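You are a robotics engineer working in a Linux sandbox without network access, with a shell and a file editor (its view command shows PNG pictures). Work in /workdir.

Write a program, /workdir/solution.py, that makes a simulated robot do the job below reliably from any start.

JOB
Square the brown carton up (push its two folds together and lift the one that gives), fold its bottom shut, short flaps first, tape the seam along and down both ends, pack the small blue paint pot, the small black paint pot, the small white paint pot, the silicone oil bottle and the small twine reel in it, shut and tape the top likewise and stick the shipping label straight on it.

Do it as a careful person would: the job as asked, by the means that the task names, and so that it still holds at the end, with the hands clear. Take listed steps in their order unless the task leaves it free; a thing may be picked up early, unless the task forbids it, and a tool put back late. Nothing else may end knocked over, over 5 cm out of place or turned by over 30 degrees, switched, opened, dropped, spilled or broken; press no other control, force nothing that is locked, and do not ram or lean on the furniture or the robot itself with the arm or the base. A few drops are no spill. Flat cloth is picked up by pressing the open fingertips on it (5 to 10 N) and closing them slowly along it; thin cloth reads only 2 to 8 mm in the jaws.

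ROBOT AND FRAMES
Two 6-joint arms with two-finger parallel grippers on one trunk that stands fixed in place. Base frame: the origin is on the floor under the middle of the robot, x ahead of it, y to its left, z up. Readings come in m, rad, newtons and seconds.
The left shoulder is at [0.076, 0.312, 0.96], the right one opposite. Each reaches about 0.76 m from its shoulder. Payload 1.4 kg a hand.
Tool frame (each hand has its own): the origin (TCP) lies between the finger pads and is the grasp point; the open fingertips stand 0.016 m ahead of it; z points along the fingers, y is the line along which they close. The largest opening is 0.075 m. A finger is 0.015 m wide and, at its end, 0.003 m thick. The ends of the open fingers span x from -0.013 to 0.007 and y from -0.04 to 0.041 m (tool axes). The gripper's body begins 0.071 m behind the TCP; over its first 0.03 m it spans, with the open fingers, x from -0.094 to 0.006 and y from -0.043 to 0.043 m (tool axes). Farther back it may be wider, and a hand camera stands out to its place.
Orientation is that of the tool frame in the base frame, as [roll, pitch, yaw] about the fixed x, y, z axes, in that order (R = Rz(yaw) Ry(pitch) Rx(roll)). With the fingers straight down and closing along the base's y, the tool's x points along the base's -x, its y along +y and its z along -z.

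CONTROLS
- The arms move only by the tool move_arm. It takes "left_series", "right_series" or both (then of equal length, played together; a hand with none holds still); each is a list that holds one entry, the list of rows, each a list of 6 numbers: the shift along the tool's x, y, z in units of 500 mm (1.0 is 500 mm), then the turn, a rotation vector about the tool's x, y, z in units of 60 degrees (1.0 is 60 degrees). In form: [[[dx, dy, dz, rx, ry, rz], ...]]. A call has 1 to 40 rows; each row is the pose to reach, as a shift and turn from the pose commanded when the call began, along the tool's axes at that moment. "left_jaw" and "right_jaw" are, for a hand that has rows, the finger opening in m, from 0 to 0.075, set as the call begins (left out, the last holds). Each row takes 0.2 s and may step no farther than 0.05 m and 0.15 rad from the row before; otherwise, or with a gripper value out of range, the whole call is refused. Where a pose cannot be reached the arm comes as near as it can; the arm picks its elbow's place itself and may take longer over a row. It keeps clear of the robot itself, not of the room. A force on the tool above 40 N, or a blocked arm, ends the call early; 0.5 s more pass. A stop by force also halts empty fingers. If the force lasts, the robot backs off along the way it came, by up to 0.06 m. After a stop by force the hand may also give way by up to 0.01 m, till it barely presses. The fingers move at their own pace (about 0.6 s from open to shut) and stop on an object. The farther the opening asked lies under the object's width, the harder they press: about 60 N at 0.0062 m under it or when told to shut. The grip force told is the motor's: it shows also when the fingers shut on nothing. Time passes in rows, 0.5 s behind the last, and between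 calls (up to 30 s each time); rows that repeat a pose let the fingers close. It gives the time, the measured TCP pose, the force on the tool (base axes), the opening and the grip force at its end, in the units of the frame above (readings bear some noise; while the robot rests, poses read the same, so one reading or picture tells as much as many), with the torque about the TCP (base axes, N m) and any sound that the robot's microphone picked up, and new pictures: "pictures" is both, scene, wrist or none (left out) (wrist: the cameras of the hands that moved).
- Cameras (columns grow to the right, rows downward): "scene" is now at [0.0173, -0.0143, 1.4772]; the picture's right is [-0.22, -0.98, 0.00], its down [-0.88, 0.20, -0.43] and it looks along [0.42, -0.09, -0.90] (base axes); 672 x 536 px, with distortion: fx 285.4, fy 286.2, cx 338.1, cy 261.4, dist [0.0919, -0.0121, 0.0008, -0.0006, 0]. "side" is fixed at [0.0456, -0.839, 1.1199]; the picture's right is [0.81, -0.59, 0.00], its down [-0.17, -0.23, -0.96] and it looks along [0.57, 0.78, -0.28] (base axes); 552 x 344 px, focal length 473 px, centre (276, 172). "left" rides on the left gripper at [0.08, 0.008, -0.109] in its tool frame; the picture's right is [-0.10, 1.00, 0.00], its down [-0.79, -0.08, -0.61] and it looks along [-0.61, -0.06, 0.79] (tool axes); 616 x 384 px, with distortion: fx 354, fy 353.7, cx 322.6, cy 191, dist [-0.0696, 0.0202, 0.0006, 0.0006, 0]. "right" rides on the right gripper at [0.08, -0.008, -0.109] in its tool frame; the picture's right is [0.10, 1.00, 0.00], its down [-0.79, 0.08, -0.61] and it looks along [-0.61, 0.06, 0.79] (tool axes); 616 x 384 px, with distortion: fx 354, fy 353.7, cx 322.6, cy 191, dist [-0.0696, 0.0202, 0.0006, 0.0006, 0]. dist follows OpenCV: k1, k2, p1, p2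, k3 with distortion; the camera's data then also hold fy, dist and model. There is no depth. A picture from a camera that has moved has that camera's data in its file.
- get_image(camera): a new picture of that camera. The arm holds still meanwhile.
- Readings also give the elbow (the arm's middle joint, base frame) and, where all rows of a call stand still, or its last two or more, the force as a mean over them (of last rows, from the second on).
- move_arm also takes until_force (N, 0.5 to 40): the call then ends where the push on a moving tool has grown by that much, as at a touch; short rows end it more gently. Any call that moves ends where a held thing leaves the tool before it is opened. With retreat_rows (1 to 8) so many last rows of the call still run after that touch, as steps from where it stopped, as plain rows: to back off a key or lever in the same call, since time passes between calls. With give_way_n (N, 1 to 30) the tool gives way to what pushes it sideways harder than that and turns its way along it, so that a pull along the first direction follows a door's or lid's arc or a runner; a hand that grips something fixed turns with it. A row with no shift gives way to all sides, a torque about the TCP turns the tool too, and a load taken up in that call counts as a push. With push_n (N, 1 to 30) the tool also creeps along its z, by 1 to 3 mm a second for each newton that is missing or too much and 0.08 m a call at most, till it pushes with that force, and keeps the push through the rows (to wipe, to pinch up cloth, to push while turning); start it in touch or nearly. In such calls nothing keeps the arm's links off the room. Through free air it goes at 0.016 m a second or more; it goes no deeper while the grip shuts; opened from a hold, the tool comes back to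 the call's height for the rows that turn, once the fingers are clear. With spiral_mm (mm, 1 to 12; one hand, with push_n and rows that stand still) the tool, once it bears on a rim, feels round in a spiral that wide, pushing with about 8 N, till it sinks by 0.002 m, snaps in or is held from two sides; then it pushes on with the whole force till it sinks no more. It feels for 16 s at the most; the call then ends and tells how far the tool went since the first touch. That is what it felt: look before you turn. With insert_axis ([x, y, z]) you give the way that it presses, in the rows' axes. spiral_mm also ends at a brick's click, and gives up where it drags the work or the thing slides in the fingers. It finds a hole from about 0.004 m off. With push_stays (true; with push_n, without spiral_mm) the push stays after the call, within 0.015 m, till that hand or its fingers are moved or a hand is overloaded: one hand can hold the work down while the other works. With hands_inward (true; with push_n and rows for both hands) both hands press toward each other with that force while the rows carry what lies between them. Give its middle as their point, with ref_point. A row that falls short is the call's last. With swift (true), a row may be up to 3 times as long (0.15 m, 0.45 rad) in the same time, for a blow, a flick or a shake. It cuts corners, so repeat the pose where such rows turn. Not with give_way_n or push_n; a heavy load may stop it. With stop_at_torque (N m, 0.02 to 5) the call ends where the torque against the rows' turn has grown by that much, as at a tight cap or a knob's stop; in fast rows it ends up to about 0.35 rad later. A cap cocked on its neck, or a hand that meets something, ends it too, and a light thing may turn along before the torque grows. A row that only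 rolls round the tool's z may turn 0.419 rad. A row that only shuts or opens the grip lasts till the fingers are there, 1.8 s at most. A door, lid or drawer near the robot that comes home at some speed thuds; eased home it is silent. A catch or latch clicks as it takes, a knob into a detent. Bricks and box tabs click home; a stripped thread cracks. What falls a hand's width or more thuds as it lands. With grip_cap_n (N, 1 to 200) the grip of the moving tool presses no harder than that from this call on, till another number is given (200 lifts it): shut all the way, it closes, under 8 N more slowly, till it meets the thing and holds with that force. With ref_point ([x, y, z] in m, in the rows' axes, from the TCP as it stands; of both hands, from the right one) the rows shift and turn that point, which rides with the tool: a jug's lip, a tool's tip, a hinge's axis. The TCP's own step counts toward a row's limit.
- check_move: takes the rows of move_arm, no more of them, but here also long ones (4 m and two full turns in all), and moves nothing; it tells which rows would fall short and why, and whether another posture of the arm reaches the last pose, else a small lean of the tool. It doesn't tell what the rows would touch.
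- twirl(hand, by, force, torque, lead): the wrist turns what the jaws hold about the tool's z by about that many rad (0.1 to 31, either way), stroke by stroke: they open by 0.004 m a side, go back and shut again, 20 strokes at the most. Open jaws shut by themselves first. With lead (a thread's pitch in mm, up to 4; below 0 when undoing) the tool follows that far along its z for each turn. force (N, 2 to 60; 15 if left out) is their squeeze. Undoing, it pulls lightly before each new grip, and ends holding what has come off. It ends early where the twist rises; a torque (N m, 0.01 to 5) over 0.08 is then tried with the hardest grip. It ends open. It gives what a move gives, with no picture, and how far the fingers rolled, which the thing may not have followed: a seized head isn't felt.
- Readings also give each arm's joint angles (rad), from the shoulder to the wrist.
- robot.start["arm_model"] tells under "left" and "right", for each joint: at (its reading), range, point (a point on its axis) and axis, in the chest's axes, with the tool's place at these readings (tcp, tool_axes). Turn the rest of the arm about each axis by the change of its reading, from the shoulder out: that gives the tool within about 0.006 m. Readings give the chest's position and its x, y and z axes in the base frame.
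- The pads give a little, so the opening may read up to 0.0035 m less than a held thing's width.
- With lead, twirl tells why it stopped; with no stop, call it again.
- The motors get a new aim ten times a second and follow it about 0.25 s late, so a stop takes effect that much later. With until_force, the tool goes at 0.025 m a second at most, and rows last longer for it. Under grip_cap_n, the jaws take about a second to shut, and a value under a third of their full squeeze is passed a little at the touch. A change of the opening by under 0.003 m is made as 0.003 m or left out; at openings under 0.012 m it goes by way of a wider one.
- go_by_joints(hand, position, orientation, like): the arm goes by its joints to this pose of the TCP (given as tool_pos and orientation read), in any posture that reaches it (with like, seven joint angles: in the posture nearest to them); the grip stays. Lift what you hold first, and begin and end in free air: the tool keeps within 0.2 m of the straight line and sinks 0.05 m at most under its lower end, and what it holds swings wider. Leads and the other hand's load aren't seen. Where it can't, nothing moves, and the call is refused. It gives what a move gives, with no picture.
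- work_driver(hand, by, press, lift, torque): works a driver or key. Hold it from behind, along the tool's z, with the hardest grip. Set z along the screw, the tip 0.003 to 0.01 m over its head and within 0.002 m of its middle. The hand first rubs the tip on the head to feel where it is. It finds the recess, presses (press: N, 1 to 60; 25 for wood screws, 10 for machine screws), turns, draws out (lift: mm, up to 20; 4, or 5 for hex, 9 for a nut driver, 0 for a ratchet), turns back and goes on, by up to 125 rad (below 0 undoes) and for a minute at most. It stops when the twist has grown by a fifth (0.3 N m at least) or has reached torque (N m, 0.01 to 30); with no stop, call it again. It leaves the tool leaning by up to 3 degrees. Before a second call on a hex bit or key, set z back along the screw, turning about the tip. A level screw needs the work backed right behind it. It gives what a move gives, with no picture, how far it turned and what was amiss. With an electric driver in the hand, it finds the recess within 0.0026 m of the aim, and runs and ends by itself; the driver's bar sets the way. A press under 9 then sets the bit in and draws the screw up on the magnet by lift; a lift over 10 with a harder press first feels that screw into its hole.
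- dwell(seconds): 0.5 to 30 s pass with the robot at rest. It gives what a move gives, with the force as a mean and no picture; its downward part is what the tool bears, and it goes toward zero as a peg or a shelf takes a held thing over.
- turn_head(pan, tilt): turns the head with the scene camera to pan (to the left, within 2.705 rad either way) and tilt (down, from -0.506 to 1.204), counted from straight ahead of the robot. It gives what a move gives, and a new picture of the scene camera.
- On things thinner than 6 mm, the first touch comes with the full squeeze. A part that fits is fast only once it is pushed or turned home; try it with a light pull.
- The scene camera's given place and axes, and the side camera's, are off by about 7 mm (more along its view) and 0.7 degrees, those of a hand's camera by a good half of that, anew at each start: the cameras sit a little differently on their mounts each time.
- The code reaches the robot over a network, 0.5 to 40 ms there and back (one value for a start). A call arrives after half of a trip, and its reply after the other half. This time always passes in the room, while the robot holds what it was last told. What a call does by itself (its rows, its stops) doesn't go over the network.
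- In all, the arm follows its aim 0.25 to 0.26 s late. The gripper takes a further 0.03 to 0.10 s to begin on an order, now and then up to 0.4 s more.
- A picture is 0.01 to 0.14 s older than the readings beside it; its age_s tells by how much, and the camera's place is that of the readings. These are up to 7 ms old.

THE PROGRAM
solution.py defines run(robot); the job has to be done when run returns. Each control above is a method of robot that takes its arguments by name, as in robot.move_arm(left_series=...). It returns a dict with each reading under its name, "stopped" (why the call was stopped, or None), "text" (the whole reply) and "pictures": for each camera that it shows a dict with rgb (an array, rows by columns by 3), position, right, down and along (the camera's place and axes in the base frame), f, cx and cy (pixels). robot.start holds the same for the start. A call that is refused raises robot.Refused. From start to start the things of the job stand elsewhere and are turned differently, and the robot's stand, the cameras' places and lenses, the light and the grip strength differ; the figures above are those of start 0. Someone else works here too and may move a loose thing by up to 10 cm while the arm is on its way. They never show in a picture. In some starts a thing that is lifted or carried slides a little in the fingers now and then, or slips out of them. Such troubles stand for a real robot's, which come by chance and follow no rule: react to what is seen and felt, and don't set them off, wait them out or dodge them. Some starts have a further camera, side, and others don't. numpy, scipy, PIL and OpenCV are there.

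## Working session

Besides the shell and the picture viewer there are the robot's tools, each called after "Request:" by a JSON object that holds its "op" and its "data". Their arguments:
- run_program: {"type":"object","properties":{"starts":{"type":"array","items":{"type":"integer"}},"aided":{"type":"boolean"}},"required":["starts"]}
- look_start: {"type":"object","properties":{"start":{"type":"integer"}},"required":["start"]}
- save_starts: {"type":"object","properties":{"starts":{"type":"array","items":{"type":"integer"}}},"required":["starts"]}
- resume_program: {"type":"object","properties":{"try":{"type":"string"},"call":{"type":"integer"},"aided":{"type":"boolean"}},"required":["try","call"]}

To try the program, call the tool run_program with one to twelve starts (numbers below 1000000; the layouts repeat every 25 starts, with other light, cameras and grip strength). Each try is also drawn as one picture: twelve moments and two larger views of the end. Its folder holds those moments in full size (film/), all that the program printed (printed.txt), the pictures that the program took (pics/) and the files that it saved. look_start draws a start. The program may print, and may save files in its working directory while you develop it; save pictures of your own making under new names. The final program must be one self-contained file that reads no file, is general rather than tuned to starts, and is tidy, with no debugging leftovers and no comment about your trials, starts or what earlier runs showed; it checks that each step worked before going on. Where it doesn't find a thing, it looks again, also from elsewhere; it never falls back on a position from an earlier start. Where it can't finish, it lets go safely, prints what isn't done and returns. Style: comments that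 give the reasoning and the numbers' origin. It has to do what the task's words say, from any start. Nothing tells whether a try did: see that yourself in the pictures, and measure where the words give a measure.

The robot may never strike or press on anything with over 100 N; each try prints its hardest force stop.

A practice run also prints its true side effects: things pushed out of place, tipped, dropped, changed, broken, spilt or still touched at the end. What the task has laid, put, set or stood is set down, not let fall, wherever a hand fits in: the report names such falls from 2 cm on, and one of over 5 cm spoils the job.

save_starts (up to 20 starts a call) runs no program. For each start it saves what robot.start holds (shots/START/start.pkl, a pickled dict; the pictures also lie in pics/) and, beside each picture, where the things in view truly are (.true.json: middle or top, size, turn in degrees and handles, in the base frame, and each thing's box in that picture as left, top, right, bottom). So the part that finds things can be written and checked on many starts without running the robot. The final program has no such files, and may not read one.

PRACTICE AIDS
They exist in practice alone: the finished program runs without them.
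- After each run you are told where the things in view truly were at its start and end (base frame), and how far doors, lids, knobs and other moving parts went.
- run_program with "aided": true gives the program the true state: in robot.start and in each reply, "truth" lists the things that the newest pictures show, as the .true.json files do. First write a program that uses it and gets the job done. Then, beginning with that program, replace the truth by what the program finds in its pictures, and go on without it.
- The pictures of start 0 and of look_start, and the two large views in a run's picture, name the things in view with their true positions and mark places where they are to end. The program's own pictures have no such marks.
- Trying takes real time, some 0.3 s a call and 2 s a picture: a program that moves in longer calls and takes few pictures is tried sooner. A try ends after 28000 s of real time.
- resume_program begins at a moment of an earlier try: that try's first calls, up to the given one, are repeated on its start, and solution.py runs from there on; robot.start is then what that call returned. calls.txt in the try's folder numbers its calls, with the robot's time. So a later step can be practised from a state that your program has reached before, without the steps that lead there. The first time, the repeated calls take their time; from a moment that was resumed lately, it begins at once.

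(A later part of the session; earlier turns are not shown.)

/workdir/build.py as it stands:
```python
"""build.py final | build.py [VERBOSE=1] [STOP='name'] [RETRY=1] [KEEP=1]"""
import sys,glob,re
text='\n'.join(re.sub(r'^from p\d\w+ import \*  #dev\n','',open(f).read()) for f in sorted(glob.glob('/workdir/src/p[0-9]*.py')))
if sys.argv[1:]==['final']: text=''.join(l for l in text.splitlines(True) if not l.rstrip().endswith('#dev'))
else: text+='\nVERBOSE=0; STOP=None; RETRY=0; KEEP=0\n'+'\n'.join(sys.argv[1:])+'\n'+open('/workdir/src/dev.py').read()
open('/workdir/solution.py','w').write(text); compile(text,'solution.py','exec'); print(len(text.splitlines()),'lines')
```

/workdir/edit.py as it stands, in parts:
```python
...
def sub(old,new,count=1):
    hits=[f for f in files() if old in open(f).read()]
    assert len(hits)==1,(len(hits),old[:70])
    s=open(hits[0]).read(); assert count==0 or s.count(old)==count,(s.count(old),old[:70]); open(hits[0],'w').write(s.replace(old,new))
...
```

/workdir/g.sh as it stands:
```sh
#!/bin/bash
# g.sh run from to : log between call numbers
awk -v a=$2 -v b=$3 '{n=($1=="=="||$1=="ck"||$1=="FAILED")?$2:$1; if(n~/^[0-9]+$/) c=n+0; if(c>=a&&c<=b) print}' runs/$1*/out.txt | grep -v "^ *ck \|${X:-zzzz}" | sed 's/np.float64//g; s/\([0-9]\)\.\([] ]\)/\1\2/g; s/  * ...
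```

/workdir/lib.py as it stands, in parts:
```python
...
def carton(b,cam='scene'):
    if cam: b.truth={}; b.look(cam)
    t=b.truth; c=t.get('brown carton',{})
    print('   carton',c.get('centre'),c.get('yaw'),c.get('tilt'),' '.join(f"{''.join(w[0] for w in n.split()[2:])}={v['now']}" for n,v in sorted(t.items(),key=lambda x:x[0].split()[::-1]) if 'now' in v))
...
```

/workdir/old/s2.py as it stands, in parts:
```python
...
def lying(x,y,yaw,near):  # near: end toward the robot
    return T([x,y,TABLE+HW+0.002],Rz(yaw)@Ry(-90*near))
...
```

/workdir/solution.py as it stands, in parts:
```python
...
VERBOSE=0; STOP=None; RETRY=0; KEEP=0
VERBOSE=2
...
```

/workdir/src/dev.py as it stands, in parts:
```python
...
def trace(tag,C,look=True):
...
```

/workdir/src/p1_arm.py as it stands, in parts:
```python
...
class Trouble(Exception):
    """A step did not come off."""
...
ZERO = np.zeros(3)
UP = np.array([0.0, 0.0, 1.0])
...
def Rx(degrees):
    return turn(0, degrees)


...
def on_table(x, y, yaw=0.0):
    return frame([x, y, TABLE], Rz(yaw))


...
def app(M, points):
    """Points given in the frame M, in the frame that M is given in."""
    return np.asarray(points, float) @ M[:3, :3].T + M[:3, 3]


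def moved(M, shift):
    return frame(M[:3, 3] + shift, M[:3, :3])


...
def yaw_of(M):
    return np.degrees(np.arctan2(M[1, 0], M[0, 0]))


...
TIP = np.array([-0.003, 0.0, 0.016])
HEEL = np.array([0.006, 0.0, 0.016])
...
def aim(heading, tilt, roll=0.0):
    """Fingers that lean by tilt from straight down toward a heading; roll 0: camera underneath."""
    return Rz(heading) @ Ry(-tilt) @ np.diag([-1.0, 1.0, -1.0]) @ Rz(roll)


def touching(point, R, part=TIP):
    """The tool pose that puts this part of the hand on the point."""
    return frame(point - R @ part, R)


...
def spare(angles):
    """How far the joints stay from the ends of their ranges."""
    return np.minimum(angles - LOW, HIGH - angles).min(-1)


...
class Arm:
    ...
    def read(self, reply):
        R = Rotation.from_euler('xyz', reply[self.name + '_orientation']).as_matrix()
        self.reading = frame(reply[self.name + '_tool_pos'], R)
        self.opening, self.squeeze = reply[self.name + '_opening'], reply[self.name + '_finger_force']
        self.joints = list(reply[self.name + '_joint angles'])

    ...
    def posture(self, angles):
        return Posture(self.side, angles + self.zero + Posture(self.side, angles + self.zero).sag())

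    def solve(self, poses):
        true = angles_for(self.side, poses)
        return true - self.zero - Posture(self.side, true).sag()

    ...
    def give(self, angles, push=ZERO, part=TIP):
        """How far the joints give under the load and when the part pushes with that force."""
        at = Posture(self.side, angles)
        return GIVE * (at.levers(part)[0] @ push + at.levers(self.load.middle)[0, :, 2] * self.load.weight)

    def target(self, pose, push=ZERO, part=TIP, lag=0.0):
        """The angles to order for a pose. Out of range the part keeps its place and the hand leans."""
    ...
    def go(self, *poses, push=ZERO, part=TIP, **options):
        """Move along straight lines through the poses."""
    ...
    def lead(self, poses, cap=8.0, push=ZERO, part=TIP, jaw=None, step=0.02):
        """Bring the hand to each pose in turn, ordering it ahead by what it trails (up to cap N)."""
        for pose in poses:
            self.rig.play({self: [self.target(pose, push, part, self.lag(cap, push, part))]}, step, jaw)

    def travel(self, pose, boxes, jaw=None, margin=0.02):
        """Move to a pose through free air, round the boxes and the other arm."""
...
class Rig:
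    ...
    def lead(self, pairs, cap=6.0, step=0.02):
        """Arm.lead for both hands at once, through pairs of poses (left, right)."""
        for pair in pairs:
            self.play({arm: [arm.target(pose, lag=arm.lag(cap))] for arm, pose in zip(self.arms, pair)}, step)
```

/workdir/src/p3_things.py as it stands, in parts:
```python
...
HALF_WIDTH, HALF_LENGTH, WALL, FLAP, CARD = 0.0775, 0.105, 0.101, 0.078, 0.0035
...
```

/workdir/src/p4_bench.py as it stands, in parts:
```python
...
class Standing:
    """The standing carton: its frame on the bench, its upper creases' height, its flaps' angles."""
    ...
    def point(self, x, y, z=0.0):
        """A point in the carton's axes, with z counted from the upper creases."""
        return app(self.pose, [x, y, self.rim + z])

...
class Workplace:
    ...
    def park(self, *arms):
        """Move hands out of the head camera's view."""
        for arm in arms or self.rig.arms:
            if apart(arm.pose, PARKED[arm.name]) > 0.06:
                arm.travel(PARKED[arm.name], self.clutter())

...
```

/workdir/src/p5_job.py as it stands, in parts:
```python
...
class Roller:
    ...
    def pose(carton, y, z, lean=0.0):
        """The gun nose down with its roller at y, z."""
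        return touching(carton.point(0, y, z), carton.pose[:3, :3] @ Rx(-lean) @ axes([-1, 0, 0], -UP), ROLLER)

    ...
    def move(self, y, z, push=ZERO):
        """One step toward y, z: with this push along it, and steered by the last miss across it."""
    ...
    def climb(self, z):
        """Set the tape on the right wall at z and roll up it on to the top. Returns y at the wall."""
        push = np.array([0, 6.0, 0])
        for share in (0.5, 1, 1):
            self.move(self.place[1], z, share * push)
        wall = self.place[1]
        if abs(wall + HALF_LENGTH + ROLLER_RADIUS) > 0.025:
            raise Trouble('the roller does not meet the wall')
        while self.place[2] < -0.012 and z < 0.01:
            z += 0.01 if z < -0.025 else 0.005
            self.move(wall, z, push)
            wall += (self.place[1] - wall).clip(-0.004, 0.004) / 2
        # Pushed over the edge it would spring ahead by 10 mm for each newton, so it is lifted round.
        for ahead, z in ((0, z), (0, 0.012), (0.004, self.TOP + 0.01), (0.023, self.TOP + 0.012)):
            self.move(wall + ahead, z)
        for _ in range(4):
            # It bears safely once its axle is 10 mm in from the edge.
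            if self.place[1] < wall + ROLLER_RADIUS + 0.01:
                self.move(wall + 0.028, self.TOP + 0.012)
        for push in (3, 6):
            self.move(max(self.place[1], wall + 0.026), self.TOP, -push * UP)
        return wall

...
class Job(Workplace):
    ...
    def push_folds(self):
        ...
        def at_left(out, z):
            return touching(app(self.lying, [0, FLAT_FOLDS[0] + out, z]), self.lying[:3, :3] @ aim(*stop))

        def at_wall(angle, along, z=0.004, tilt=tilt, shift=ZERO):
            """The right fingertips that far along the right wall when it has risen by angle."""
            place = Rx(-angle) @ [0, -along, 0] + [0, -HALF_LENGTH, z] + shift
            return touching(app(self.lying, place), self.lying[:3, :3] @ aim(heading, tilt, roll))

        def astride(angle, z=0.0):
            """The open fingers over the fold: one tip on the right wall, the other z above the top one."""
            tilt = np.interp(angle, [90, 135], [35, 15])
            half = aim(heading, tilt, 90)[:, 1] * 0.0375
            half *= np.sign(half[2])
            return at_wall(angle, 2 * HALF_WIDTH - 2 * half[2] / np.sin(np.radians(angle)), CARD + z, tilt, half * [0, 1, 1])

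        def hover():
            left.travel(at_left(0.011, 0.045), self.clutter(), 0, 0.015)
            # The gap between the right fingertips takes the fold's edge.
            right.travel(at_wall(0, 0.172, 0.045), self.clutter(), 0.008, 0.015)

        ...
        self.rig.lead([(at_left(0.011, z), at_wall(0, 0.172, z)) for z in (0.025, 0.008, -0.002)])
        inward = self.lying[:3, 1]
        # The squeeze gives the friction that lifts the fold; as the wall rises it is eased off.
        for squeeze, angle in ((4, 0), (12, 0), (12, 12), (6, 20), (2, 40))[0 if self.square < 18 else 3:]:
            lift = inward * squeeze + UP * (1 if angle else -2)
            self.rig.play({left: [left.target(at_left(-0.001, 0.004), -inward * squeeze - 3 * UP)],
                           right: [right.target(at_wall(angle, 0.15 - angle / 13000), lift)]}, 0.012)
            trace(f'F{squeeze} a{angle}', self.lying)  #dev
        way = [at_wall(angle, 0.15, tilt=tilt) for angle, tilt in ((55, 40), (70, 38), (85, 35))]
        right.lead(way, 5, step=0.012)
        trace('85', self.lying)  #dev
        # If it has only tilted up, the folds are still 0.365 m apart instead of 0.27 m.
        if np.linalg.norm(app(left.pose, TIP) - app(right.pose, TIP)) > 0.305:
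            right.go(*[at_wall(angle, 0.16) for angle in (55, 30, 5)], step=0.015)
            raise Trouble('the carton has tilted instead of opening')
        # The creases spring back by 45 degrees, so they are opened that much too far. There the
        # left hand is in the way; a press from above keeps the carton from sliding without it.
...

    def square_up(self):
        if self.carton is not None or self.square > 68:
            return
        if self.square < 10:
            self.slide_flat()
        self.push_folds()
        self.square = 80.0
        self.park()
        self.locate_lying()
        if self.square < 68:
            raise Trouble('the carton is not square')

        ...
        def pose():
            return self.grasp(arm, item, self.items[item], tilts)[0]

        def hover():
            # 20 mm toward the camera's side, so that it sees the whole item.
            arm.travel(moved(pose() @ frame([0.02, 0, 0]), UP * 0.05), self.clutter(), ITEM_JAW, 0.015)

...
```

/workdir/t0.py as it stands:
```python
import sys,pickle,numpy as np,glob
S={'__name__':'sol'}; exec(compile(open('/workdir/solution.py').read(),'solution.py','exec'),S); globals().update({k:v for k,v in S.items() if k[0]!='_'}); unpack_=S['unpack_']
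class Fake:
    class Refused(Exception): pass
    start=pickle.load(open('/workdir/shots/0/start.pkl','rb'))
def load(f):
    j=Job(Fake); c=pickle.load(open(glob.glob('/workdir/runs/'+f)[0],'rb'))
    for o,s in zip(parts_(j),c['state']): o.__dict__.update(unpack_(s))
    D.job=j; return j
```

Request:
{"op": "resume_program", "data": {"try": "runs/105_start30", "call": 55, "aided": true}}

```text
start 30: the program ran to its end; ended at 209 s after 65 calls; force stops 0; side effects: none; picture: runs/112_start30/film.png
truly, at the start (base frame, m): brown carton middle [0.443, -0.266, 0.742], turned -87.0 degrees; small blue paint pot middle [0.355, 0.064, 0.776], turned 73.0 degrees; brown carton inside top [0.398, -0.268, 0.821], turned -87.0 degrees; small black paint pot middle [0.368, 0.141, 0.776], turned 81.0 degrees; small white paint pot middle [0.381, 0.218, 0.776], turned 89.0 degrees; silicone oil bottle middle [0.44, 0.084, 0.783], turned 81.0 degrees; small twine reel middle [0.454, 0.173, 0.772], turned -99.0 degrees; shipping label middle [0.616, 0.057, 0.815], turned -97.0 degrees; brown carton left bottom flap middle [0.355, -0.243, 0.748], turned to 0.0 degrees (shut 90.0, open 0.0); brown carton front bottom flap middle [0.353, -0.271, 0.742], turned to 0.0 degrees (shut 90.0, open 0.0); brown carton left wall middle [0.441, -0.238, 0.748], turned to 2.0 degrees (shut 90.0, open 0.0); brown carton left top flap middle [0.527, -0.233, 0.748], turned to 0.0 degrees (shut 90.0, open 0.0); brown carton front top flap middle [0.533, -0.261, 0.742], turned to 0.0 degrees (shut 90.0, open 0.0); brown carton back bottom flap middle [0.362, -0.426, 0.751], turned to 0.0 degrees (shut 90.0, open 0.0); brown carton back wall middle [0.452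, -0.421, 0.751], turned to 178.0 degrees (shut 90.0, open 0.0); brown carton right bottom flap middle [0.367, -0.453, 0.744], turned to -0.0 degrees (shut 90.0, open 0.0)
truly, at the end (base frame, m): brown carton middle [0.548, -0.184, 0.742], turned -87.0 degrees; small blue paint pot middle [0.355, 0.064, 0.776], turned 73.0 degrees; brown carton inside top [0.503, -0.187, 0.821], turned -87.0 degrees; small black paint pot middle [0.368, 0.141, 0.776], turned 81.0 degrees; small white paint pot middle [0.381, 0.218, 0.776], turned 89.0 degrees; silicone oil bottle middle [0.44, 0.084, 0.783], turned 81.0 degrees; small twine reel middle [0.454, 0.173, 0.772], turned -99.0 degrees; shipping label middle [0.616, 0.057, 0.815], turned -97.0 degrees; red tape gun middle [0.323, -0.728, 0.769], turned 0.0 degrees
truly, parts that move: brown carton left bottom flap turns from 90 (shut) to 0 (open) degrees: 0 at the start, 0 to 14 on the way, 1 at the end; brown carton front bottom flap turns from 90 (shut) to 0 (open) degrees: 0 at the start, 0 to 2.9 on the way, 1.3 at the end; brown carton left wall turns from 90 (shut) to 0 (open) degrees: 2 at the start, 2 to 132.3 on the way, 122.3 at the end; brown carton left top flap turns from 90 (shut) to 0 (open) degrees: 0 at the start, 0 to 0 on the way, -0 at the end; brown carton front top flap turns from 90 (shut) to 0 (open) degrees: 0 at the start, 0 to 0.9 on the way, 0.9 at the end; brown carton back bottom flap turns from 90 (shut) to 0 (open) degrees: 0 at the start, -0.8 to 0 on the way, -0.8 at the end; brown carton back wall turns from 90 (shut) to 0 (open) degrees: 178 at the start, 45 to 178 on the way, 90.8 at the end; brown carton right bottom flap turns from 90 (shut) to 0 (open) degrees: -0 at the start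, -0.4 to 0.1 on the way, -0.4 at the end
```

```bash
cd /workdir; W=230 ./g.sh 112 92 130 | tail -22
```

```text
 93 F2 a40 l [-7 108 -2] o0 F[-0 3 3] r [8 -235 99] o8 F[2 -6 1] lw=38 c[0.501 -0.18 0.742] t0
 97 85 l [-6 108 -2] o0 F[-0 4 2] r [2 -126 159] o8 F[2 -5 8] lb=14 lw=86 c[0.499 -0.183 0.742] t0
 99 eased l [-7 108 -2] o0 F[-2 6 4] r [4 -127 158] o8 F[0 -3 -0] lb=12 lw=85 c[0.501 -0.182 0.742] t0
 101 open l [-7 108 -2] o0 F[-2 4 3] r [8 -130 159] o75 F[2 -2 1] lb=9 lw=88 c[0.517 -0.179 0.752] t5
 105 90 l [-7 108 -2] o0 F[-1 4 2] r [-1 -83 139] o75 F[3 -5 1] lb=2 lw=125 c[0.543 -0.211 0.767] t5
 107 top l [-7 108 -2] o0 F[1 2 1] r [-11 -88 114] o75 F[-2 -2 3] lb=4 lw=132 c[0.537 -0.209 0.752] t5
 110 free r [-10 -79 117] o75 F[1 0 2] c[0.542 -0.193 0.742] t0
 112 over r [-21 -33 112] o74 F[-6 -11 16] fb=3 c[0.547 -0.178 0.744] t3
 114 back r [-14 -39 108] o75 F[2 -1 0] fb=1 c[0.549 -0.178 0.743] t1
 116 back r [-8 -82 125] o75 F[-1 1 2] fb=1 bt=-1 c[0.547 -0.185 0.742] t0
 118 off r [-0 -96 202] o75 F[-1 0 -0] fb=1 bt=-1 c[0.548 -0.184 0.742] t0
 120 UNSURE carton [0.495 -0.187] 4 [83] 0.24 0.56 5.6 e [-53 -3] 1 
 120 C [0.539 -0.185] 4 [88] 0.93 0.83 0.7 e [-9 -1] 1 
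== 120 t209 (98s) stand it up
```

```bash
cd /workdir; cat > /tmp/e.py <<'E'
from edit import *
s=open('src/p5_job.py').read()
a=s.index("        def astride(angle, z=0.0):"); b=s.index("        def hover():\n            left.travel(at_left(0.011, 0.045)")
s=s[:a]+s[b:]
a=s.index("        way = [at_wall(angle, 0.15, tilt=tilt)"); b=s.index("    def square_up(self):")
s=s[:a]+'''        right.lead([at_wall(angle, 0.15) for angle in (55, 70, 85)], 5, step=0.012)
        trace('85', self.lying)  #dev
        # If it has only tilted up, the folds are still 0.365 m apart instead of 0.27 m.
        if np.linalg.norm(app(left.pose, TIP) - app(right.pose, TIP)) > 0.305:
            right.go(*[at_wall(angle, 0.16) for angle in (55, 30, 5)], step=0.015)
            raise Trouble('the carton has tilted instead of opening')
        # The creases spring back by 45 degrees, so they are opened that much too far. There the
        # left hand is in the way; a press on the fold keeps the carton from sliding without it.
        right.go(at_wall(90, 0.157), push=2 * inward - 9 * UP, step=0.012)
        trace('top', self.lying)  #dev
        left.go(at_left(0.02, 0.05), at_left(0.06, 0.17), step=0.02)
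        self.park(left)
        trace('free', self.lying)  #dev
        right.go(*[at_wall(angle, 0.157) for angle in (105, 120, 133)], push=-9 * UP, step=0.012)
        trace('over', self.lying)  #dev
        # On the way back 4 N balance the creases' spring, which would else shoot the carton aside.
        right.go(*[at_wall(angle, 0.157) for angle in (125, 110, 95, 85)], push=-4 * UP, step=0.015)
        trace('back', self.lying)  #dev
        right.go(at_wall(85, 0.175), at_wall(85, 0.23), step=0.012)
        trace('off', self.lying)  #dev

'''+s[b:]
open('src/p5_job.py','w').write(s)
sub('''        def at_wall(angle, along, z=0.004, tilt=tilt, shift=ZERO):
            """The right fingertips that far along the right wall when it has risen by angle."""
            place = Rx(-angle) @ [0, -along, 0] + [0, -HALF_LENGTH, z] + shift
            return touching(app(self.lying, place), self.lying[:3, :3] @ aim(heading, tilt, roll))
''','''        def at_wall(angle, along, z=0.004):
            """The right fingertips that far along the right wall when it has risen by angle."""
            place = Rx(-angle) @ [0, -along, 0] + [0, -HALF_LENGTH, z]
            R = aim(heading, np.interp(angle, [40, 85, 135], [tilt, 35, 18]), roll)
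            return touching(app(self.lying, place), self.lying[:3, :3] @ R)
''')
E
PYTHONPATH=. python /tmp/e.py; python build.py VERBOSE=2 "STOP='stand it up'"
```

```text
2488 lines
```

Request:
{"op": "resume_program", "data": {"try": "runs/105_start30", "call": 55, "aided": true}}

```text
start 30: the program ran to its end; ended at 201 s after 55 calls; force stops 0; side effects: none; picture: runs/113_start30/film.png
truly, at the start (base frame, m): brown carton middle [0.443, -0.266, 0.742], turned -87.0 degrees; small blue paint pot middle [0.355, 0.064, 0.776], turned 73.0 degrees; brown carton inside top [0.398, -0.268, 0.821], turned -87.0 degrees; small black paint pot middle [0.368, 0.141, 0.776], turned 81.0 degrees; small white paint pot middle [0.381, 0.218, 0.776], turned 89.0 degrees; silicone oil bottle middle [0.44, 0.084, 0.783], turned 81.0 degrees; small twine reel middle [0.454, 0.173, 0.772], turned -99.0 degrees; shipping label middle [0.616, 0.057, 0.815], turned -97.0 degrees; brown carton left bottom flap middle [0.355, -0.243, 0.748], turned to 0.0 degrees (shut 90.0, open 0.0); brown carton front bottom flap middle [0.353, -0.271, 0.742], turned to 0.0 degrees (shut 90.0, open 0.0); brown carton left wall middle [0.441, -0.238, 0.748], turned to 2.0 degrees (shut 90.0, open 0.0); brown carton left top flap middle [0.527, -0.233, 0.748], turned to 0.0 degrees (shut 90.0, open 0.0); brown carton front top flap middle [0.533, -0.261, 0.742], turned to 0.0 degrees (shut 90.0, open 0.0); brown carton back bottom flap middle [0.362, -0.426, 0.751], turned to 0.0 degrees (shut 90.0, open 0.0); brown carton back wall middle [0.452, -0.421, 0.751], turned to 178.0 degrees (shut 90.0, open 0.0); brown carton right bottom flap middle [0.367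, -0.453, 0.744], turned to -0.0 degrees (shut 90.0, open 0.0)
truly, at the end (base frame, m): brown carton middle [0.493, -0.194, 0.742], turned -87.0 degrees; small blue paint pot middle [0.355, 0.064, 0.776], turned 73.0 degrees; brown carton inside top [0.448, -0.197, 0.821], turned -87.0 degrees; small black paint pot middle [0.368, 0.141, 0.776], turned 81.0 degrees; small white paint pot middle [0.381, 0.218, 0.776], turned 89.0 degrees; silicone oil bottle middle [0.44, 0.084, 0.783], turned 81.0 degrees; small twine reel middle [0.454, 0.173, 0.772], turned -99.0 degrees; shipping label middle [0.616, 0.057, 0.815], turned -97.0 degrees; red tape gun middle [0.323, -0.728, 0.769], turned 0.0 degrees
truly, parts that move: brown carton left bottom flap turns from 90 (shut) to 0 (open) degrees: 0 at the start, 0 to 17.8 on the way, 3.7 at the end; brown carton front bottom flap turns from 90 (shut) to 0 (open) degrees: 0 at the start, 0 to 0.1 on the way, 0.1 at the end; brown carton left wall turns from 90 (shut) to 0 (open) degrees: 2 at the start, 2 to 91.5 on the way, 79.9 at the end; brown carton left top flap turns from 90 (shut) to 0 (open) degrees: 0 at the start, 0 to 0 on the way, 0 at the end; brown carton front top flap turns from 90 (shut) to 0 (open) degrees: 0 at the start, 0 to 0.1 on the way, 0 at the end; brown carton back bottom flap turns from 90 (shut) to 0 (open) degrees: 0 at the start, -1 to 0 on the way, -1 at the end; brown carton back wall turns from 90 (shut) to 0 (open) degrees: 178 at the start, 45 to 178 on the way, 100.1 at the end; brown carton right bottom flap turns from 90 (shut) to 0 (open) degrees: -0 at the start, -0 to -0 on the way, 0 at the end
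```

```bash
cd /workdir; W=230 ./g.sh 113 92 130 | tail -22
```

```text
 93 F2 a40 l [-6 108 -2] o0 F[-1 3 3] r [8 -235 99] o8 F[3 -6 1] lw=38 c[0.501 -0.183 0.742] t0
 97 85 l [-6 108 -2] o0 F[-0 4 2] r [2 -126 159] o8 F[2 -5 8] lb=14 lw=86 c[0.499 -0.185 0.742] t0
 99 top l [-6 108 -2] o0 F[-1 6 4] r [2 -118 160] o8 F[1 -6 11] lb=18 lw=88 c[0.499 -0.185 0.742] t0
 102 free r [1 -109 160] o8 F[1 -2 8] c[0.499 -0.185 0.742] t0
 104 over r [-10 -17 117] o8 F[-4 -4 9] c[0.492 -0.197 0.742] t0
 106 back r [-7 -125 144] o8 F[-0 1 -0] c[0.492 -0.197 0.742] t0
 108 off r [0 -125 227] o8 F[-2 0 -1] lb=4 lw=80 c[0.493 -0.194 0.742] t0
 110 C [0.485 -0.196] 3 [79] 0.98 0.89 0.6 e [-8 -2] 0 
== 110 t201 (84s) stand it up
```

```bash
cd /workdir; cat > /tmp/e.py <<'E'
from edit import *
sub("for angle in (105, 120, 133)], push=-9 * UP","for angle in (105, 120, 135)], push=-9 * UP")
sub("for angle in (125, 110, 95, 85)], push=-4 * UP","for angle in (125, 110, 98)], push=-4 * UP")
sub("right.go(at_wall(85, 0.175), at_wall(85, 0.23), step=0.012)","right.go(at_wall(90, 0.175), at_wall(88, 0.23), step=0.012)")
E
PYTHONPATH=. python /tmp/e.py; python build.py VERBOSE=2 "STOP='turn the carton round for the rest of the bottom seam'"; grep "^==\|ck " runs/105_start27/out.txt | tr '\n' ' ' | cut -c1-1500; W=420 ./g.sh 105_start27 336 480 | grep -v "see tape gun" | head -60
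```

```text
2488 lines
== 0 t0 (0s) find the things    37 see black paint pot [ 0.48  -0.007] 0 1.00 0.76 1.8 e [-16. -12.] 0  == 37 t82 (99s) make room == 56 t118 (134s) square the carton up == 167 t313 (333s) stand it up == 184 t341 (357s) fold the bottom flaps    ck 184    ck 233    ck 290 == 336 t517 (531s) tape the first half of the bottom seam    ck 336    ck 390    ck 477 == 544 t845 (910s) turn the carton round for the rest of the bottom seam    ck 544    ck 570 == 616 t1016 (1056s) tape the second half of the bottom seam    ck 616    ck 664    ck 722    ck 780 
 336 C [0.478 -0.284] -4 [87 50 95 40 95] 1.00 0.94 0.8 e 
== 336 t517 (531s) tape the first half of the bottom seam
 337 C [0.478 -0.284] -4 [87 50 95 40 95] 1.00 0.94 0.8 e 
 338 C [0.478 -0.284] -4 [87 49 95 40 95] 1.00 0.94 0.8 e 
 340 C [0.478 -0.284] -4 [87 49 95 40 95] 1.00 0.86 0.8 e [-17 -11] bb=42 fb=47 lb=97 rb=96 lw=88
 348 held l [-1 59 194] o44 F[2 -1 10]
 349 C [0.478 -0.284] -4 [88 90 90 90 90] 1.00 0.78 0.8 e [-16 -11] bb=87 fb=90 lb=97 rb=96 lw=88
 droop [0 0 0] [(0.18), (0.21), (0.24), (0.27), (0.3), (0.31), (0.33), (0.29), (0.22), (0.15), (0.1), (0.07), (0.04)]
 363 held [-0 0 3] [0.1 0.8 -0.1] 0.51 roller moved [-1 0 0] ('e', array([-9., -8., -8]), array([-15., -8., -8]))
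(1 -4 -119 -59) (1 -4 -85 -55) (1 -1 -50 -53) Could not tape the first half of the bottom seam: the roller does not meet the wall.
FAILED 369 ['tape_half:1932', 'climb:1494']
 386 UNSURE carton [0.48 -0.281] -6 [88 90 90 90 90] 0.16 0.44 6.2 e 
 386 C [0.487 -0.202] 7 [88 90 90 90 87] 0.91 0.88 0.7 e 
 flaps [54 90 54 87] bb=51 fb=53 lb=97 rb=96 ft=1
 391 C [0.487 -0.202] 5 [87 57 90 51 86] 0.94 0.90 0.7 e 
 392 C [0.487 -0.203] 5 [87 58 90 51 86] 0.93 0.89 0.6 e 
 395 C [0.487 -0.203] 5 [87 58 90 51 86] 0.94 0.91 0.6 e [-13 -13] bb=51 fb=53 lb=97 rb=96 lw=88
 398 wrung l [17 115 135] o0 F[2 4 0] r [16 -115 148] o0 F[3 -6 -0]
 402 C [0.467 -0.272] 3 [88 57 90 50 85] 1.00 0.92 0.6 e 
 403 C [0.467 -0.272] 3 [88 57 90 50 84] 1.00 0.92 0.6 e 
 405 C [0.466 -0.272] 3 [88 57 90 50 84] 1.00 0.84 0.7 e [-15 -11] bb=51 fb=53 lb=96 rb=96 lw=88
 412 held l [6 61 191] o44 F[-1 3 9]
 413 C [0.466 -0.272] 3 [88 90 90 90 90] 1.00 0.78 0.7 e [-15 -11] bb=88 fb=90 lb=97 rb=96 ft=2 lw=88
 droop [0 -4 0] [(0.17), (0.2), (0.24), (0.28), (0.33), (0.36), (0.36), (0.29), (0.21), (0.13), (0.08), (0.06), (0.05)]
 427 held [-3 0 1] [0.2 0.4 -0.1] 0.46 roller moved [-13 -1 -1] ('e', array([-4., -7., -9]), array([-17., -8., -9]))
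(1 -7 -119 -62) (1 -3 -115 -58) (1 1 -115 -55r) (1 1 -115 -47) (1 1 -115 -37) (1 1 -115 -28) (1 2 -115 -18) (1 2 -115 -14) (1 5 -112 -3) (0 8 -105 6) (0 -8 -108 2) (0 -1 -116 21) (0 6 -98 33) (0 -1 -84 26) (-1 -10 -80 9) heard 446 snap, rip
(-1 -6 -81 10r) 446 corner l [6 62 191] o44 F[1 1 8] r [21 -113 374] o22 F[2 -1 3]
(-1 -2 -79 9r) (-1 -3 -67 9) (-1 -2 -56 9r) (-1 0 -40 9r) (-1 1 -28 9r) (-1 0 -13 9r) (-1 0 1 9) (-1 1 5 9r) (-1 1 29 8r) (-1 1 38 9r) 458 laid r [24 56 375] o22 F[-1 -1 2]
 heard 459 snap
 heard 10 2
 467 C [0.467 -0.264] 3 [93 89 90 89 90] 0.96 0.86 0.6 e 
 end 74 [-0.02 -0.107 0.116] [0.028 -0.107 0.136] [0.004 -0.107 0.124]
Could not tape the first half of the bottom seam: the tape does not run down the end.
FAILED 470 ['tape_half:1947', 'check_tape:1954']
 473 C [0.467 -0.264] 3 [93 89 90 88 90] 0.96 0.85 0.6 e 
 flaps [89 90 90 90] bb=89 fb=90 lb=96 rb=96
 478 C [0.467 -0.264] 3 [93 89 90 89 90] 0.96 0.86 0.6 e 
 479 C [0.467 -0.264] 3 [93 89 90 88 89] 0.96 0.86 0.6 e 
```

```bash
cd /workdir; cat > /tmp/e.py <<'E'
from edit import *
sub('''            self.move(self.place[1], z, share * push)
''','''            self.move(self.place[1], z, share * push)
            trace('push', self.carton.pose) if VERBOSE > 1 else 0  #dev
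''')
E
PYTHONPATH=. python /tmp/e.py; python build.py VERBOSE=2 "STOP='turn the carton round for the rest of the bottom seam'"
```

```text
2489 lines
```

Request:
{"op": "resume_program", "data": {"try": "runs/105_start27", "call": 336, "aided": true}}

```text
start 27: the program ran to its end; ended at 561 s after 41 calls; force stops 0; side effects: pk carton back bottom is still touched; pk carton front bottom is still touched; pk gun is still touched; picture: runs/114_start27/film.png
truly, at the start (base frame, m): brown carton middle [0.496, -0.286, 0.742], turned -90.0 degrees; small blue paint pot middle [0.5, 0.083, 0.776], turned -101.0 degrees; brown carton inside top [0.452, -0.286, 0.821], turned -90.0 degrees; small black paint pot middle [0.496, 0.005, 0.776], turned -93.0 degrees; small white paint pot middle [0.492, -0.073, 0.776], turned -85.0 degrees; silicone oil bottle middle [0.418, 0.054, 0.783], turned -93.0 degrees; small twine reel middle [0.414, -0.036, 0.772], turned 87.0 degrees; shipping label middle [0.636, -0.068, 0.815], turned -88.0 degrees; brown carton left bottom flap middle [0.41, -0.258, 0.748], turned to 0.0 degrees (shut 90.0, open 0.0); brown carton front bottom flap middle [0.406, -0.286, 0.742], turned to 0.0 degrees (shut 90.0, open 0.0); brown carton left wall middle [0.496, -0.259, 0.748], turned to 2.0 degrees (shut 90.0, open 0.0); brown carton back bottom flap middle [0.405, -0.441, 0.751], turned to 0.0 degrees (shut 90.0, open 0.0); brown carton right bottom flap middle [0.409, -0.468, 0.744], turned to -0.0 degrees (shut 90.0, open 0.0); brown carton left top flap middle [0.582, -0.259, 0.748], turned to 0.0 degrees (shut 90.0, open 0.0); brown carton back wall middle [0.495, -0.441, 0.751], turned to 178.0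 degrees (shut 90.0, open 0.0); brown carton front top flap middle [0.586, -0.287, 0.742], turned to 0.0 degrees (shut 90.0, open 0.0)
truly, at the end (base frame, m): brown carton middle [0.423, -0.2, 0.869], turned -86.0 degrees; brown carton inside top [0.502, -0.194, 0.914], turned -86.0 degrees; small black paint pot middle [0.501, 0.054, 0.776], turned -92.0 degrees; small white paint pot middle [0.498, -0.024, 0.776], turned -84.0 degrees; silicone oil bottle middle [0.422, 0.102, 0.783], turned -92.0 degrees; small twine reel middle [0.419, 0.012, 0.772], turned 88.0 degrees; shipping label middle [0.636, -0.068, 0.815], turned -88.0 degrees; brown carton front bottom flap middle [0.463, -0.197, 0.919], turned to 90.5 degrees (shut 90.0, open 0.0); brown carton back bottom flap middle [0.542, -0.198, 0.921], turned to 88.0 degrees (shut 90.0, open 0.0); brown carton left bottom flap middle [0.496, -0.13, 0.911], turned to 96.6 degrees (shut 90.0, open 0.0); red tape gun middle [0.489, -0.379, 1.011], turned 52.0 degrees; brown carton right bottom flap middle [0.509, -0.265, 0.912], turned to 95.6 degrees (shut 90.0, open 0.0); brown carton left wall middle [0.495, -0.091, 0.869], turned to 87.5 degrees (shut 90.0, open 0.0); brown carton right wall middle [0.51, -0.304, 0.869], turned to 87.5 degrees (shut 90.0, open 0.0); brown carton front top flap middle [0.423, -0.2, 0.779], turned to 0.4 degrees (shut 90.0, open 0.0); brown carton left top flap middle [0.495, -0.091, 0.783], turned to 0.9 degrees (shut 90.0, open 0.0)
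truly, parts that move: brown carton left bottom flap turns from 90 (shut) to 0 (open) degrees: 0 at the start, -2.9 to 172 on the way, 96.6 at the end; brown carton front bottom flap turns from 90 (shut) to 0 (open) degrees: 0 at the start, -3.9 to 90.5 on the way, 90.5 at the end; brown carton left wall turns from 90 (shut) to 0 (open) degrees: 2 at the start, 2 to 135 on the way, 87.5 at the end; brown carton back bottom flap turns from 90 (shut) to 0 (open) degrees: 0 at the start, -23.9 to 88 on the way, 88 at the end; brown carton right bottom flap turns from 90 (shut) to 0 (open) degrees: -0 at the start, -0 to 169.3 on the way, 95.6 at the end; brown carton left top flap turns from 90 (shut) to 0 (open) degrees: 0 at the start, 0 to 1.2 on the way, 0.9 at the end; brown carton back wall turns from 90 (shut) to 0 (open) degrees: 178 at the start, 45 to 178 on the way, 92.5 at the end; brown carton front top flap turns from 90 (shut) to 0 (open) degrees: 0 at the start, -1.4 to 1.7 on the way, 0.4 at the end
```

```bash
cd /workdir; W=320 ./g.sh 114 336 480 | grep -v "see tape gun" | tail -12; ls runs/114_start27/pics | tail -8
```

```text
 350 C [0.478 -0.284] -4 [87 90 90 90 90] 1.00 0.78 0.8 e [-17 -10] bb=88 fb=90 lb=97 rb=96 lw=88
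 gun 360 grip [25 8 0] [118 28 -1] droop 1.0 o 21.8 N 49.7 t 542
 gun 362 lifted [25 7 1] [119 27 0] droop 0.7 o 21.8 N 50.1 t 544
 gun 364 there [-5 -8 -5] [88 10 -11] droop 3.9 o 21.8 N 49.9 t 551
 droop [0 0 0] [(0.18), (0.21), (0.24), (0.27), (0.3), (0.31), (0.32), (0.26), (0.2), (0.14), (0.09), (0.06), (0.04)]
 368 held [-2 0 3] [0 0.9 0] 0.46 roller moved [-1 -0 -2] ('e', array([-10., -8., -8]), array([-15., -8., -8]))
(1 -5 -120 -60) 373 push l [-6 60 193] o44 F[-0 2 8] r [23 -159 302] o22 F[-1 -2 -4] bb=88 fb=90 lb=97 rb=96 lw=88 c[0.416 -0.265 0.869] t90
(1 -6 -84 -57) 375 push l [-6 60 193] o44 F[-1 1 8] r [25 -132 301] o22 F[1 -4 -4] bb=88 fb=90 lb=97 rb=96 lw=88 c[0.423 -0.235 0.869] t90
(1 0 -46 -50) 377 push l [-7 60 193] o44 F[-1 1 8] r [27 -90 310] o22 F[0 -4 -4] bb=88 fb=90 lb=97 rb=96 lw=88 c[0.423 -0.2 0.869] t90
Could not tape the first half of the bottom seam: the roller does not meet the wall.
FAILED 377 ['tape_half:1960', 'climb:1519']
GAVE UP
411_right.json
411_right.png
416_side.json
416_side.png
418_side.json
418_side.png
420_side.json
420_side.png
```

```bash
cd /workdir; python3 - <<'E'
from PIL import Image
import glob
fs=sorted(glob.glob('runs/114_start27/pics/*.png')); print([f.split('/')[-1] for f in fs])
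a=Image.open('runs/114_start27/pics/416_side.png'); b=Image.open('runs/114_start27/pics/420_side.png')
im=Image.new('RGB',(1104,688)); 
side=[f for f in fs if 'side' in f]
im.paste(Image.open(side[0]).crop((130,40,406,212)).resize((1104,688),Image.BICUBIC),(0,0)); im.save('v/m.png')
E
```

```text
['379_scene.png', '380_scene.png', '381_scene.png', '383_scene.png', '392_side.png', '393_scene.png', '394_scene.png', '396_right.png', '403_scene.png', '405_scene.png', '407_scene.png', '410_scene.png', '411_right.png', '416_side.png', '418_side.png', '420_side.png']
```

View /workdir/v/m.png

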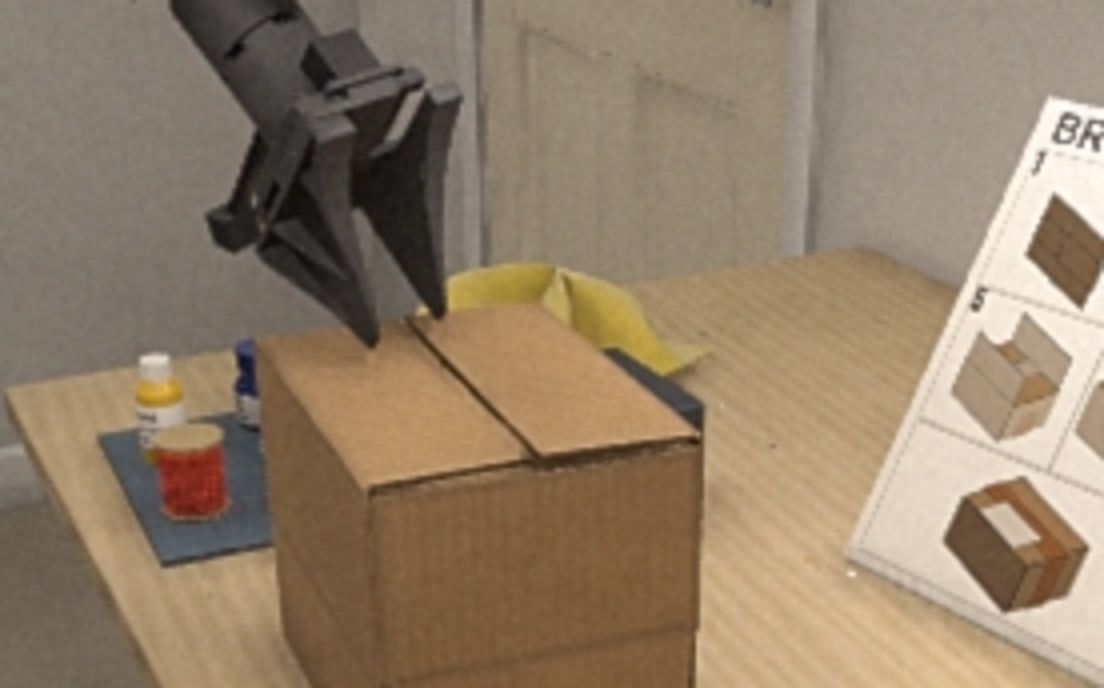

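```bash
cd /workdir; cat > /tmp/t.py <<'E'
exec(open('t0.py').read())
for ck in ('105_start27/ck0336.pkl','105_start27/ck0616.pkl','105_start32/ck0358.pkl','105_start32/ck0954.pkl','105_start32/ck1021.pkl'):
    try: j=load(ck)
    except IndexError: continue
    c=j.carton; a=j.left; print(ck,c.pose[:2,3],round(yaw_of(c.pose)),c.rim,j.edge)
    for h,t,r in ((-68,37,0),(-68,30,0),(-68,25,0),(-60,30,-10),(-50,30,-25),(-50,30,25),(-50,25,115),(-50,25,-115),(-50,30,115),(-50,30,-115),(-50,20,-115),(-50,20,115)):
        P=touching(c.point(0,0.075,0.002),c.aim(h,t,r),HEEL)
        try: q=a.target(P,c.pose[:3,:3]@[0,-2.5,-10],HEEL); q=q-a.give(q,c.pose[:3,:3]@[0,-2.5,-10],HEEL)
        except Trouble: print(h,t,r,'no'); continue
        T=a.posture(q).tools[0]; print('  ',h,t,r,'tilt',round(np.degrees(np.arccos(-T[2,2]))),'spare',spare(a.solve(P))[0].round(2),a.solve(P)[0].round(2),'y axis',(c.pose[:3,:3].T@T[:3,1]).round(2))
E
python /tmp/t.py; tail -c 1500 runs/114_start27/calls.txt | head -5 | cut -c1-200
```

```text
105_start27/ck0336.pkl [ 0.478 -0.284] -4 0.177 0.3200000000000002
   -68 37 0 tilt 54 spare -0.19 [ 0.81  1.2   0.25  1.06  1.33 -0.26] y axis [0.9  0.42 0.11]
   -68 30 0 tilt 57 spare -0.19 [ 0.82  1.2   0.25  1.18  1.38 -0.28] y axis [0.88 0.44 0.17]
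   -68 25 0 tilt 59 spare -0.19 [ 0.83  1.2   0.25  1.26  1.41 -0.28] y axis [0.87 0.45 0.2 ]
   -60 30 -10 tilt 57 spare -0.19 [0.82 1.2  0.25 1.16 1.44 0.02] y axis [ 0.78  0.63 -0.04]
   -50 30 -25 tilt 55 spare -0.19 [0.81 1.2  0.25 1.15 1.52 0.43] y axis [ 0.51  0.8  -0.33]
   -50 30 25 tilt 55 spare -0.19 [ 0.88  1.2   0.25  1.14  1.56 -0.39] y axis [0.86 0.37 0.37]
   -50 25 115 tilt 35 spare -0.19 [ 0.92  1.21  0.25  1.22  1.58 -1.92] y axis [ 0.12 -0.84  0.52]
   -50 25 -115 tilt 37 spare -0.19 [0.76 1.22 0.25 1.22 1.51 1.95] y axis [-0.8   0.25 -0.55]
   -50 30 115 tilt 33 spare -0.19 [ 0.92  1.22  0.25  1.12  1.58 -1.92] y axis [ 0.15 -0.85  0.5 ]
   -50 30 -115 tilt 35 spare -0.19 [0.76 1.23 0.25 1.12 1.5  1.95] y axis [-0.81  0.28 -0.52]
   -50 20 -115 tilt 39 spare -0.19 [0.77 1.21 0.25 1.31 1.52 1.95] y axis [-0.79  0.22 -0.58]
   -50 20 115 tilt 37 spare -0.19 [ 0.92  1.21  0.25  1.31  1.58 -1.92] y axis [ 0.09 -0.83  0.55]
105_start27/ck0616.pkl [ 0.469 -0.271] -4 0.177 0.3200000000000002
   -68 37 0 tilt 50 spare -0.19 [ 0.81  1.19  0.25  1.07  1.32 -0.27] y axis [0.91 0.41 0.09]
   -68 30 0 tilt 53 spare -0.19 [ 0.82  1.19  0.25  1.19  1.38 -0.28] y axis [0.89 0.42 0.14]
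   -68 25 0 tilt 55 spare -0.19 [ 0.83  1.19  0.25  1.27  1.41 -0.28] y axis [0.88 0.43 0.18]
   -60 30 -10 tilt 52 spare -0.19 [0.82 1.19 0.25 1.17 1.44 0.02] y axis [ 0.78  0.63 -0.05]
   -50 30 -25 tilt 51 spare -0.19 [0.81 1.19 0.25 1.15 1.52 0.42] y axis [ 0.49  0.81 -0.31]
   -50 30 25 tilt 50 spare -0.19 [ 0.88  1.19  0.25  1.15  1.56 -0.39] y axis [0.87 0.35 0.34]
   -50 25 115 tilt 30 spare -0.19 [ 0.92  1.2   0.25  1.23  1.58 -1.92] y axis [ 0.16 -0.87  0.46]
   -50 25 -115 tilt 32 spare -0.19 [0.76 1.21 0.25 1.23 1.51 1.94] y axis [-0.82  0.29 -0.49]
   -50 30 115 tilt 25 spare 0.14 [ 0.92  1.03  0.62  0.94  1.58 -1.92] y axis [ 0.21 -0.9   0.39]
   -50 30 -115 tilt 27 spare -0.07 [0.75 1.16 0.37 1.07 1.49 1.95] y axis [-0.84  0.35 -0.41]
   -50 20 -115 tilt 34 spare -0.19 [0.76 1.2  0.25 1.32 1.52 1.94] y axis [-0.81  0.26 -0.52]
   -50 20 115 tilt 33 spare -0.19 [ 0.92  1.2   0.25  1.32  1.58 -1.92] y axis [ 0.13 -0.86  0.49]
105_start32/ck0358.pkl [ 0.464 -0.225] -4 0.177 0.29000000000000015
   -68 37 0 tilt 40 spare -0.19 [ 0.8   1.17  0.25  1.1   1.3  -0.39] y axis [0.92 0.38 0.03]
   -68 30 0 tilt 43 spare -0.19 [ 0.81  1.17  0.25  1.22  1.36 -0.41] y axis [0.91 0.4  0.09]
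   -68 25 0 tilt 44 spare -0.19 [ 0.83  1.17  0.25  1.3   1.4  -0.41] y axis [0.9  0.4  0.14]
   -60 30 -10 tilt 42 spare -0.19 [ 0.81  1.17  0.25  1.2   1.42 -0.11] y axis [ 0.78  0.62 -0.06]
   -50 30 -25 tilt 40 spare -0.19 [0.8  1.17 0.25 1.18 1.5  0.3 ] y axis [ 0.48  0.84 -0.26]
   -50 30 25 tilt 39 spare -0.19 [ 0.88  1.17  0.25  1.18  1.54 -0.51] y axis [0.91 0.32 0.27]
   -50 25 115 tilt 20 spare 0.01 [ 0.92  0.88  0.85  0.95  1.56 -2.05] y axis [ 0.25 -0.91  0.32]
   -50 25 -115 tilt 21 spare 0.25 [0.74 0.97 0.69 1.03 1.49 1.81] y axis [-0.87  0.39 -0.31]
   -50 30 115 tilt 25 spare 0.01 [ 0.92  0.77  1.1   0.73  1.56 -2.05] y axis [ 0.23 -0.89  0.39]
   -50 30 -115 tilt 25 spare 0.25 [0.74 0.84 0.98 0.79 1.47 1.81] y axis [-0.85  0.36 -0.38]
   -50 20 -115 tilt 25 spare -0.19 [0.75 1.18 0.25 1.35 1.51 1.81] y axis [-0.86  0.34 -0.39]
   -50 20 115 tilt 18 spare -0.07 [ 0.92  1.11  0.37  1.29  1.57 -2.05] y axis [ 0.25 -0.92  0.29]
105_start32/ck0954.pkl [ 0.456 -0.225] -2 0.101 0.29000000000000015
   -68 37 0 tilt 33 spare 0.44 [ 0.81  1.    0.88  0.63  1.32 -0.36] y axis [ 0.93  0.38 -0.04]
   -68 30 0 tilt 34 spare -0.19 [ 0.83  1.3   0.25  1.08  1.37 -0.37] y axis [0.93 0.38 0.03]
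   -68 25 0 tilt 35 spare -0.19 [ 0.84  1.3   0.25  1.17  1.41 -0.38] y axis [0.92 0.38 0.07]
   -60 30 -10 tilt 33 spare -0.19 [ 0.82  1.3   0.25  1.06  1.44 -0.08] y axis [ 0.78  0.62 -0.08]
   -50 30 -25 tilt 26 spare 0.09 [0.81 1.17 0.53 0.9  1.52 0.33] y axis [ 0.45  0.87 -0.2 ]
   -50 30 25 tilt 26 spare 0.17 [ 0.89  1.13  0.61  0.86  1.56 -0.48] y axis [0.94 0.29 0.17]
   -50 25 115 tilt 20 spare 0.05 [ 0.94  0.89  1.15  0.65  1.58 -2.01] y axis [ 0.23 -0.92  0.32]
   -50 25 -115 tilt 20 spare 0.21 [0.76 0.92 1.08 0.69 1.51 1.85] y axis [-0.87  0.39 -0.31]
   -50 30 115 tilt 25 spare 0.05 [ 0.94  0.82  1.32  0.45  1.58 -2.01] y axis [ 0.21 -0.9   0.39]
   -50 30 -115 tilt 25 spare 0.21 [0.75 0.85 1.26 0.49 1.49 1.85] y axis [-0.85  0.37 -0.38]
   -50 20 -115 tilt 16 spare 0.22 [0.76 1.03 0.84 0.91 1.52 1.84] y axis [-0.88  0.4  -0.25]
   -50 20 115 tilt 16 spare 0.05 [ 0.94  0.98  0.93  0.86  1.58 -2.01] y axis [ 0.24 -0.94  0.25]
105_start32/ck1021.pkl [ 0.456 -0.225] -2 0.101 0.29000000000000015
   -68 37 0 tilt 33 spare 0.45 [ 0.81  1.    0.89  0.63  1.32 -0.36] y axis [ 0.93  0.38 -0.04]
   -68 30 0 tilt 34 spare -0.19 [ 0.83  1.3   0.25  1.08  1.37 -0.37] y axis [0.93 0.38 0.02]
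   -68 25 0 tilt 35 spare -0.19 [ 0.84  1.3   0.25  1.17  1.41 -0.38] y axis [0.92 0.38 0.07]
   -60 30 -10 tilt 33 spare -0.19 [ 0.82  1.3   0.25  1.06  1.44 -0.08] y axis [ 0.78  0.62 -0.08]
   -50 30 -25 tilt 26 spare 0.09 [0.81 1.16 0.53 0.9  1.52 0.33] y axis [ 0.45  0.87 -0.2 ]
   -50 30 25 tilt 26 spare 0.17 [ 0.89  1.13  0.61  0.86  1.56 -0.48] y axis [0.94 0.29 0.17]
   -50 25 115 tilt 20 spare 0.05 [ 0.94  0.89  1.15  0.65  1.58 -2.01] y axis [ 0.23 -0.92  0.32]
   -50 25 -115 tilt 20 spare 0.21 [0.76 0.92 1.08 0.68 1.51 1.84] y axis [-0.87  0.39 -0.31]
   -50 30 115 tilt 25 spare 0.05 [ 0.94  0.82  1.32  0.45  1.58 -2.01] y axis [ 0.21 -0.9   0.39]
   -50 30 -115 tilt 25 spare 0.21 [0.75 0.85 1.26 0.49 1.49 1.85] y axis [-0.85  0.37 -0.38]
   -50 20 -115 tilt 16 spare 0.22 [0.76 1.03 0.84 0.91 1.52 1.84] y axis [-0.88  0.4  -0.25]
   -50 20 115 tilt 16 spare 0.05 [ 0.94  0.98  0.93  0.86  1.58 -2.01] y axis [ 0.24 -0.94  0.25]
 s move_arm
308 479.9 s move_arm
309 480.8 s move_arm
310 481.7 s move_arm
311 481.8 s get_image
```

```bash
cd /workdir; cat > /tmp/t.py <<'E'
exec(open('t0.py').read())
j=load('105_start32/ck0358.pkl'); a=j.left; a.zero*=0
for x,y in ((0.46,-0.225),(0.47,-0.25),(0.478,-0.284),(0.44,-0.28),(0.49,-0.3)):
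    c=Standing(on_table(x,y,0),0.177,90); out=[]
    for h,t,r in itertools.product(range(-150,-39,5),range(10,60,2),(0,180)):
        P=touching(c.point(0,0.08,0.002),c.aim(h,t,r),TIP); q=a.solve([P,moved(P,UP*0.05)])
        if spare(q).min()>0.04: out.append((r,h,t))
    print(x,y,[(r,h,min(t for R,H,t in out if (R,H)==(r,h))) for r,h in sorted({o[:2] for o in out}) if abs(h+90)<=45])
E
python /tmp/t.py
```

```text
0.46 -0.225 [(0, -100, 56), (0, -95, 52), (0, -90, 48), (0, -85, 46), (0, -80, 44), (0, -75, 42), (0, -70, 40), (0, -65, 40), (0, -60, 40), (0, -55, 38), (0, -50, 38), (0, -45, 38)]
0.47 -0.25 [(0, -95, 58), (0, -90, 54), (0, -85, 52), (0, -80, 50), (0, -75, 48), (0, -70, 46), (0, -65, 46), (0, -60, 44), (0, -55, 44), (0, -50, 44), (0, -45, 44)]
0.478 -0.284 [(0, -85, 58), (0, -80, 56), (0, -75, 54), (0, -70, 52), (0, -65, 52), (0, -60, 50), (0, -55, 50), (0, -50, 50), (0, -45, 50)]
0.44 -0.28 [(0, -95, 56), (0, -90, 54), (0, -85, 50), (0, -80, 48), (0, -75, 48), (0, -70, 46), (0, -65, 46), (0, -60, 44), (0, -55, 44), (0, -50, 44), (0, -45, 44)]
0.49 -0.3 [(0, -75, 58), (0, -70, 56), (0, -65, 56), (0, -60, 54), (0, -55, 54), (0, -50, 54), (0, -45, 54)]
```

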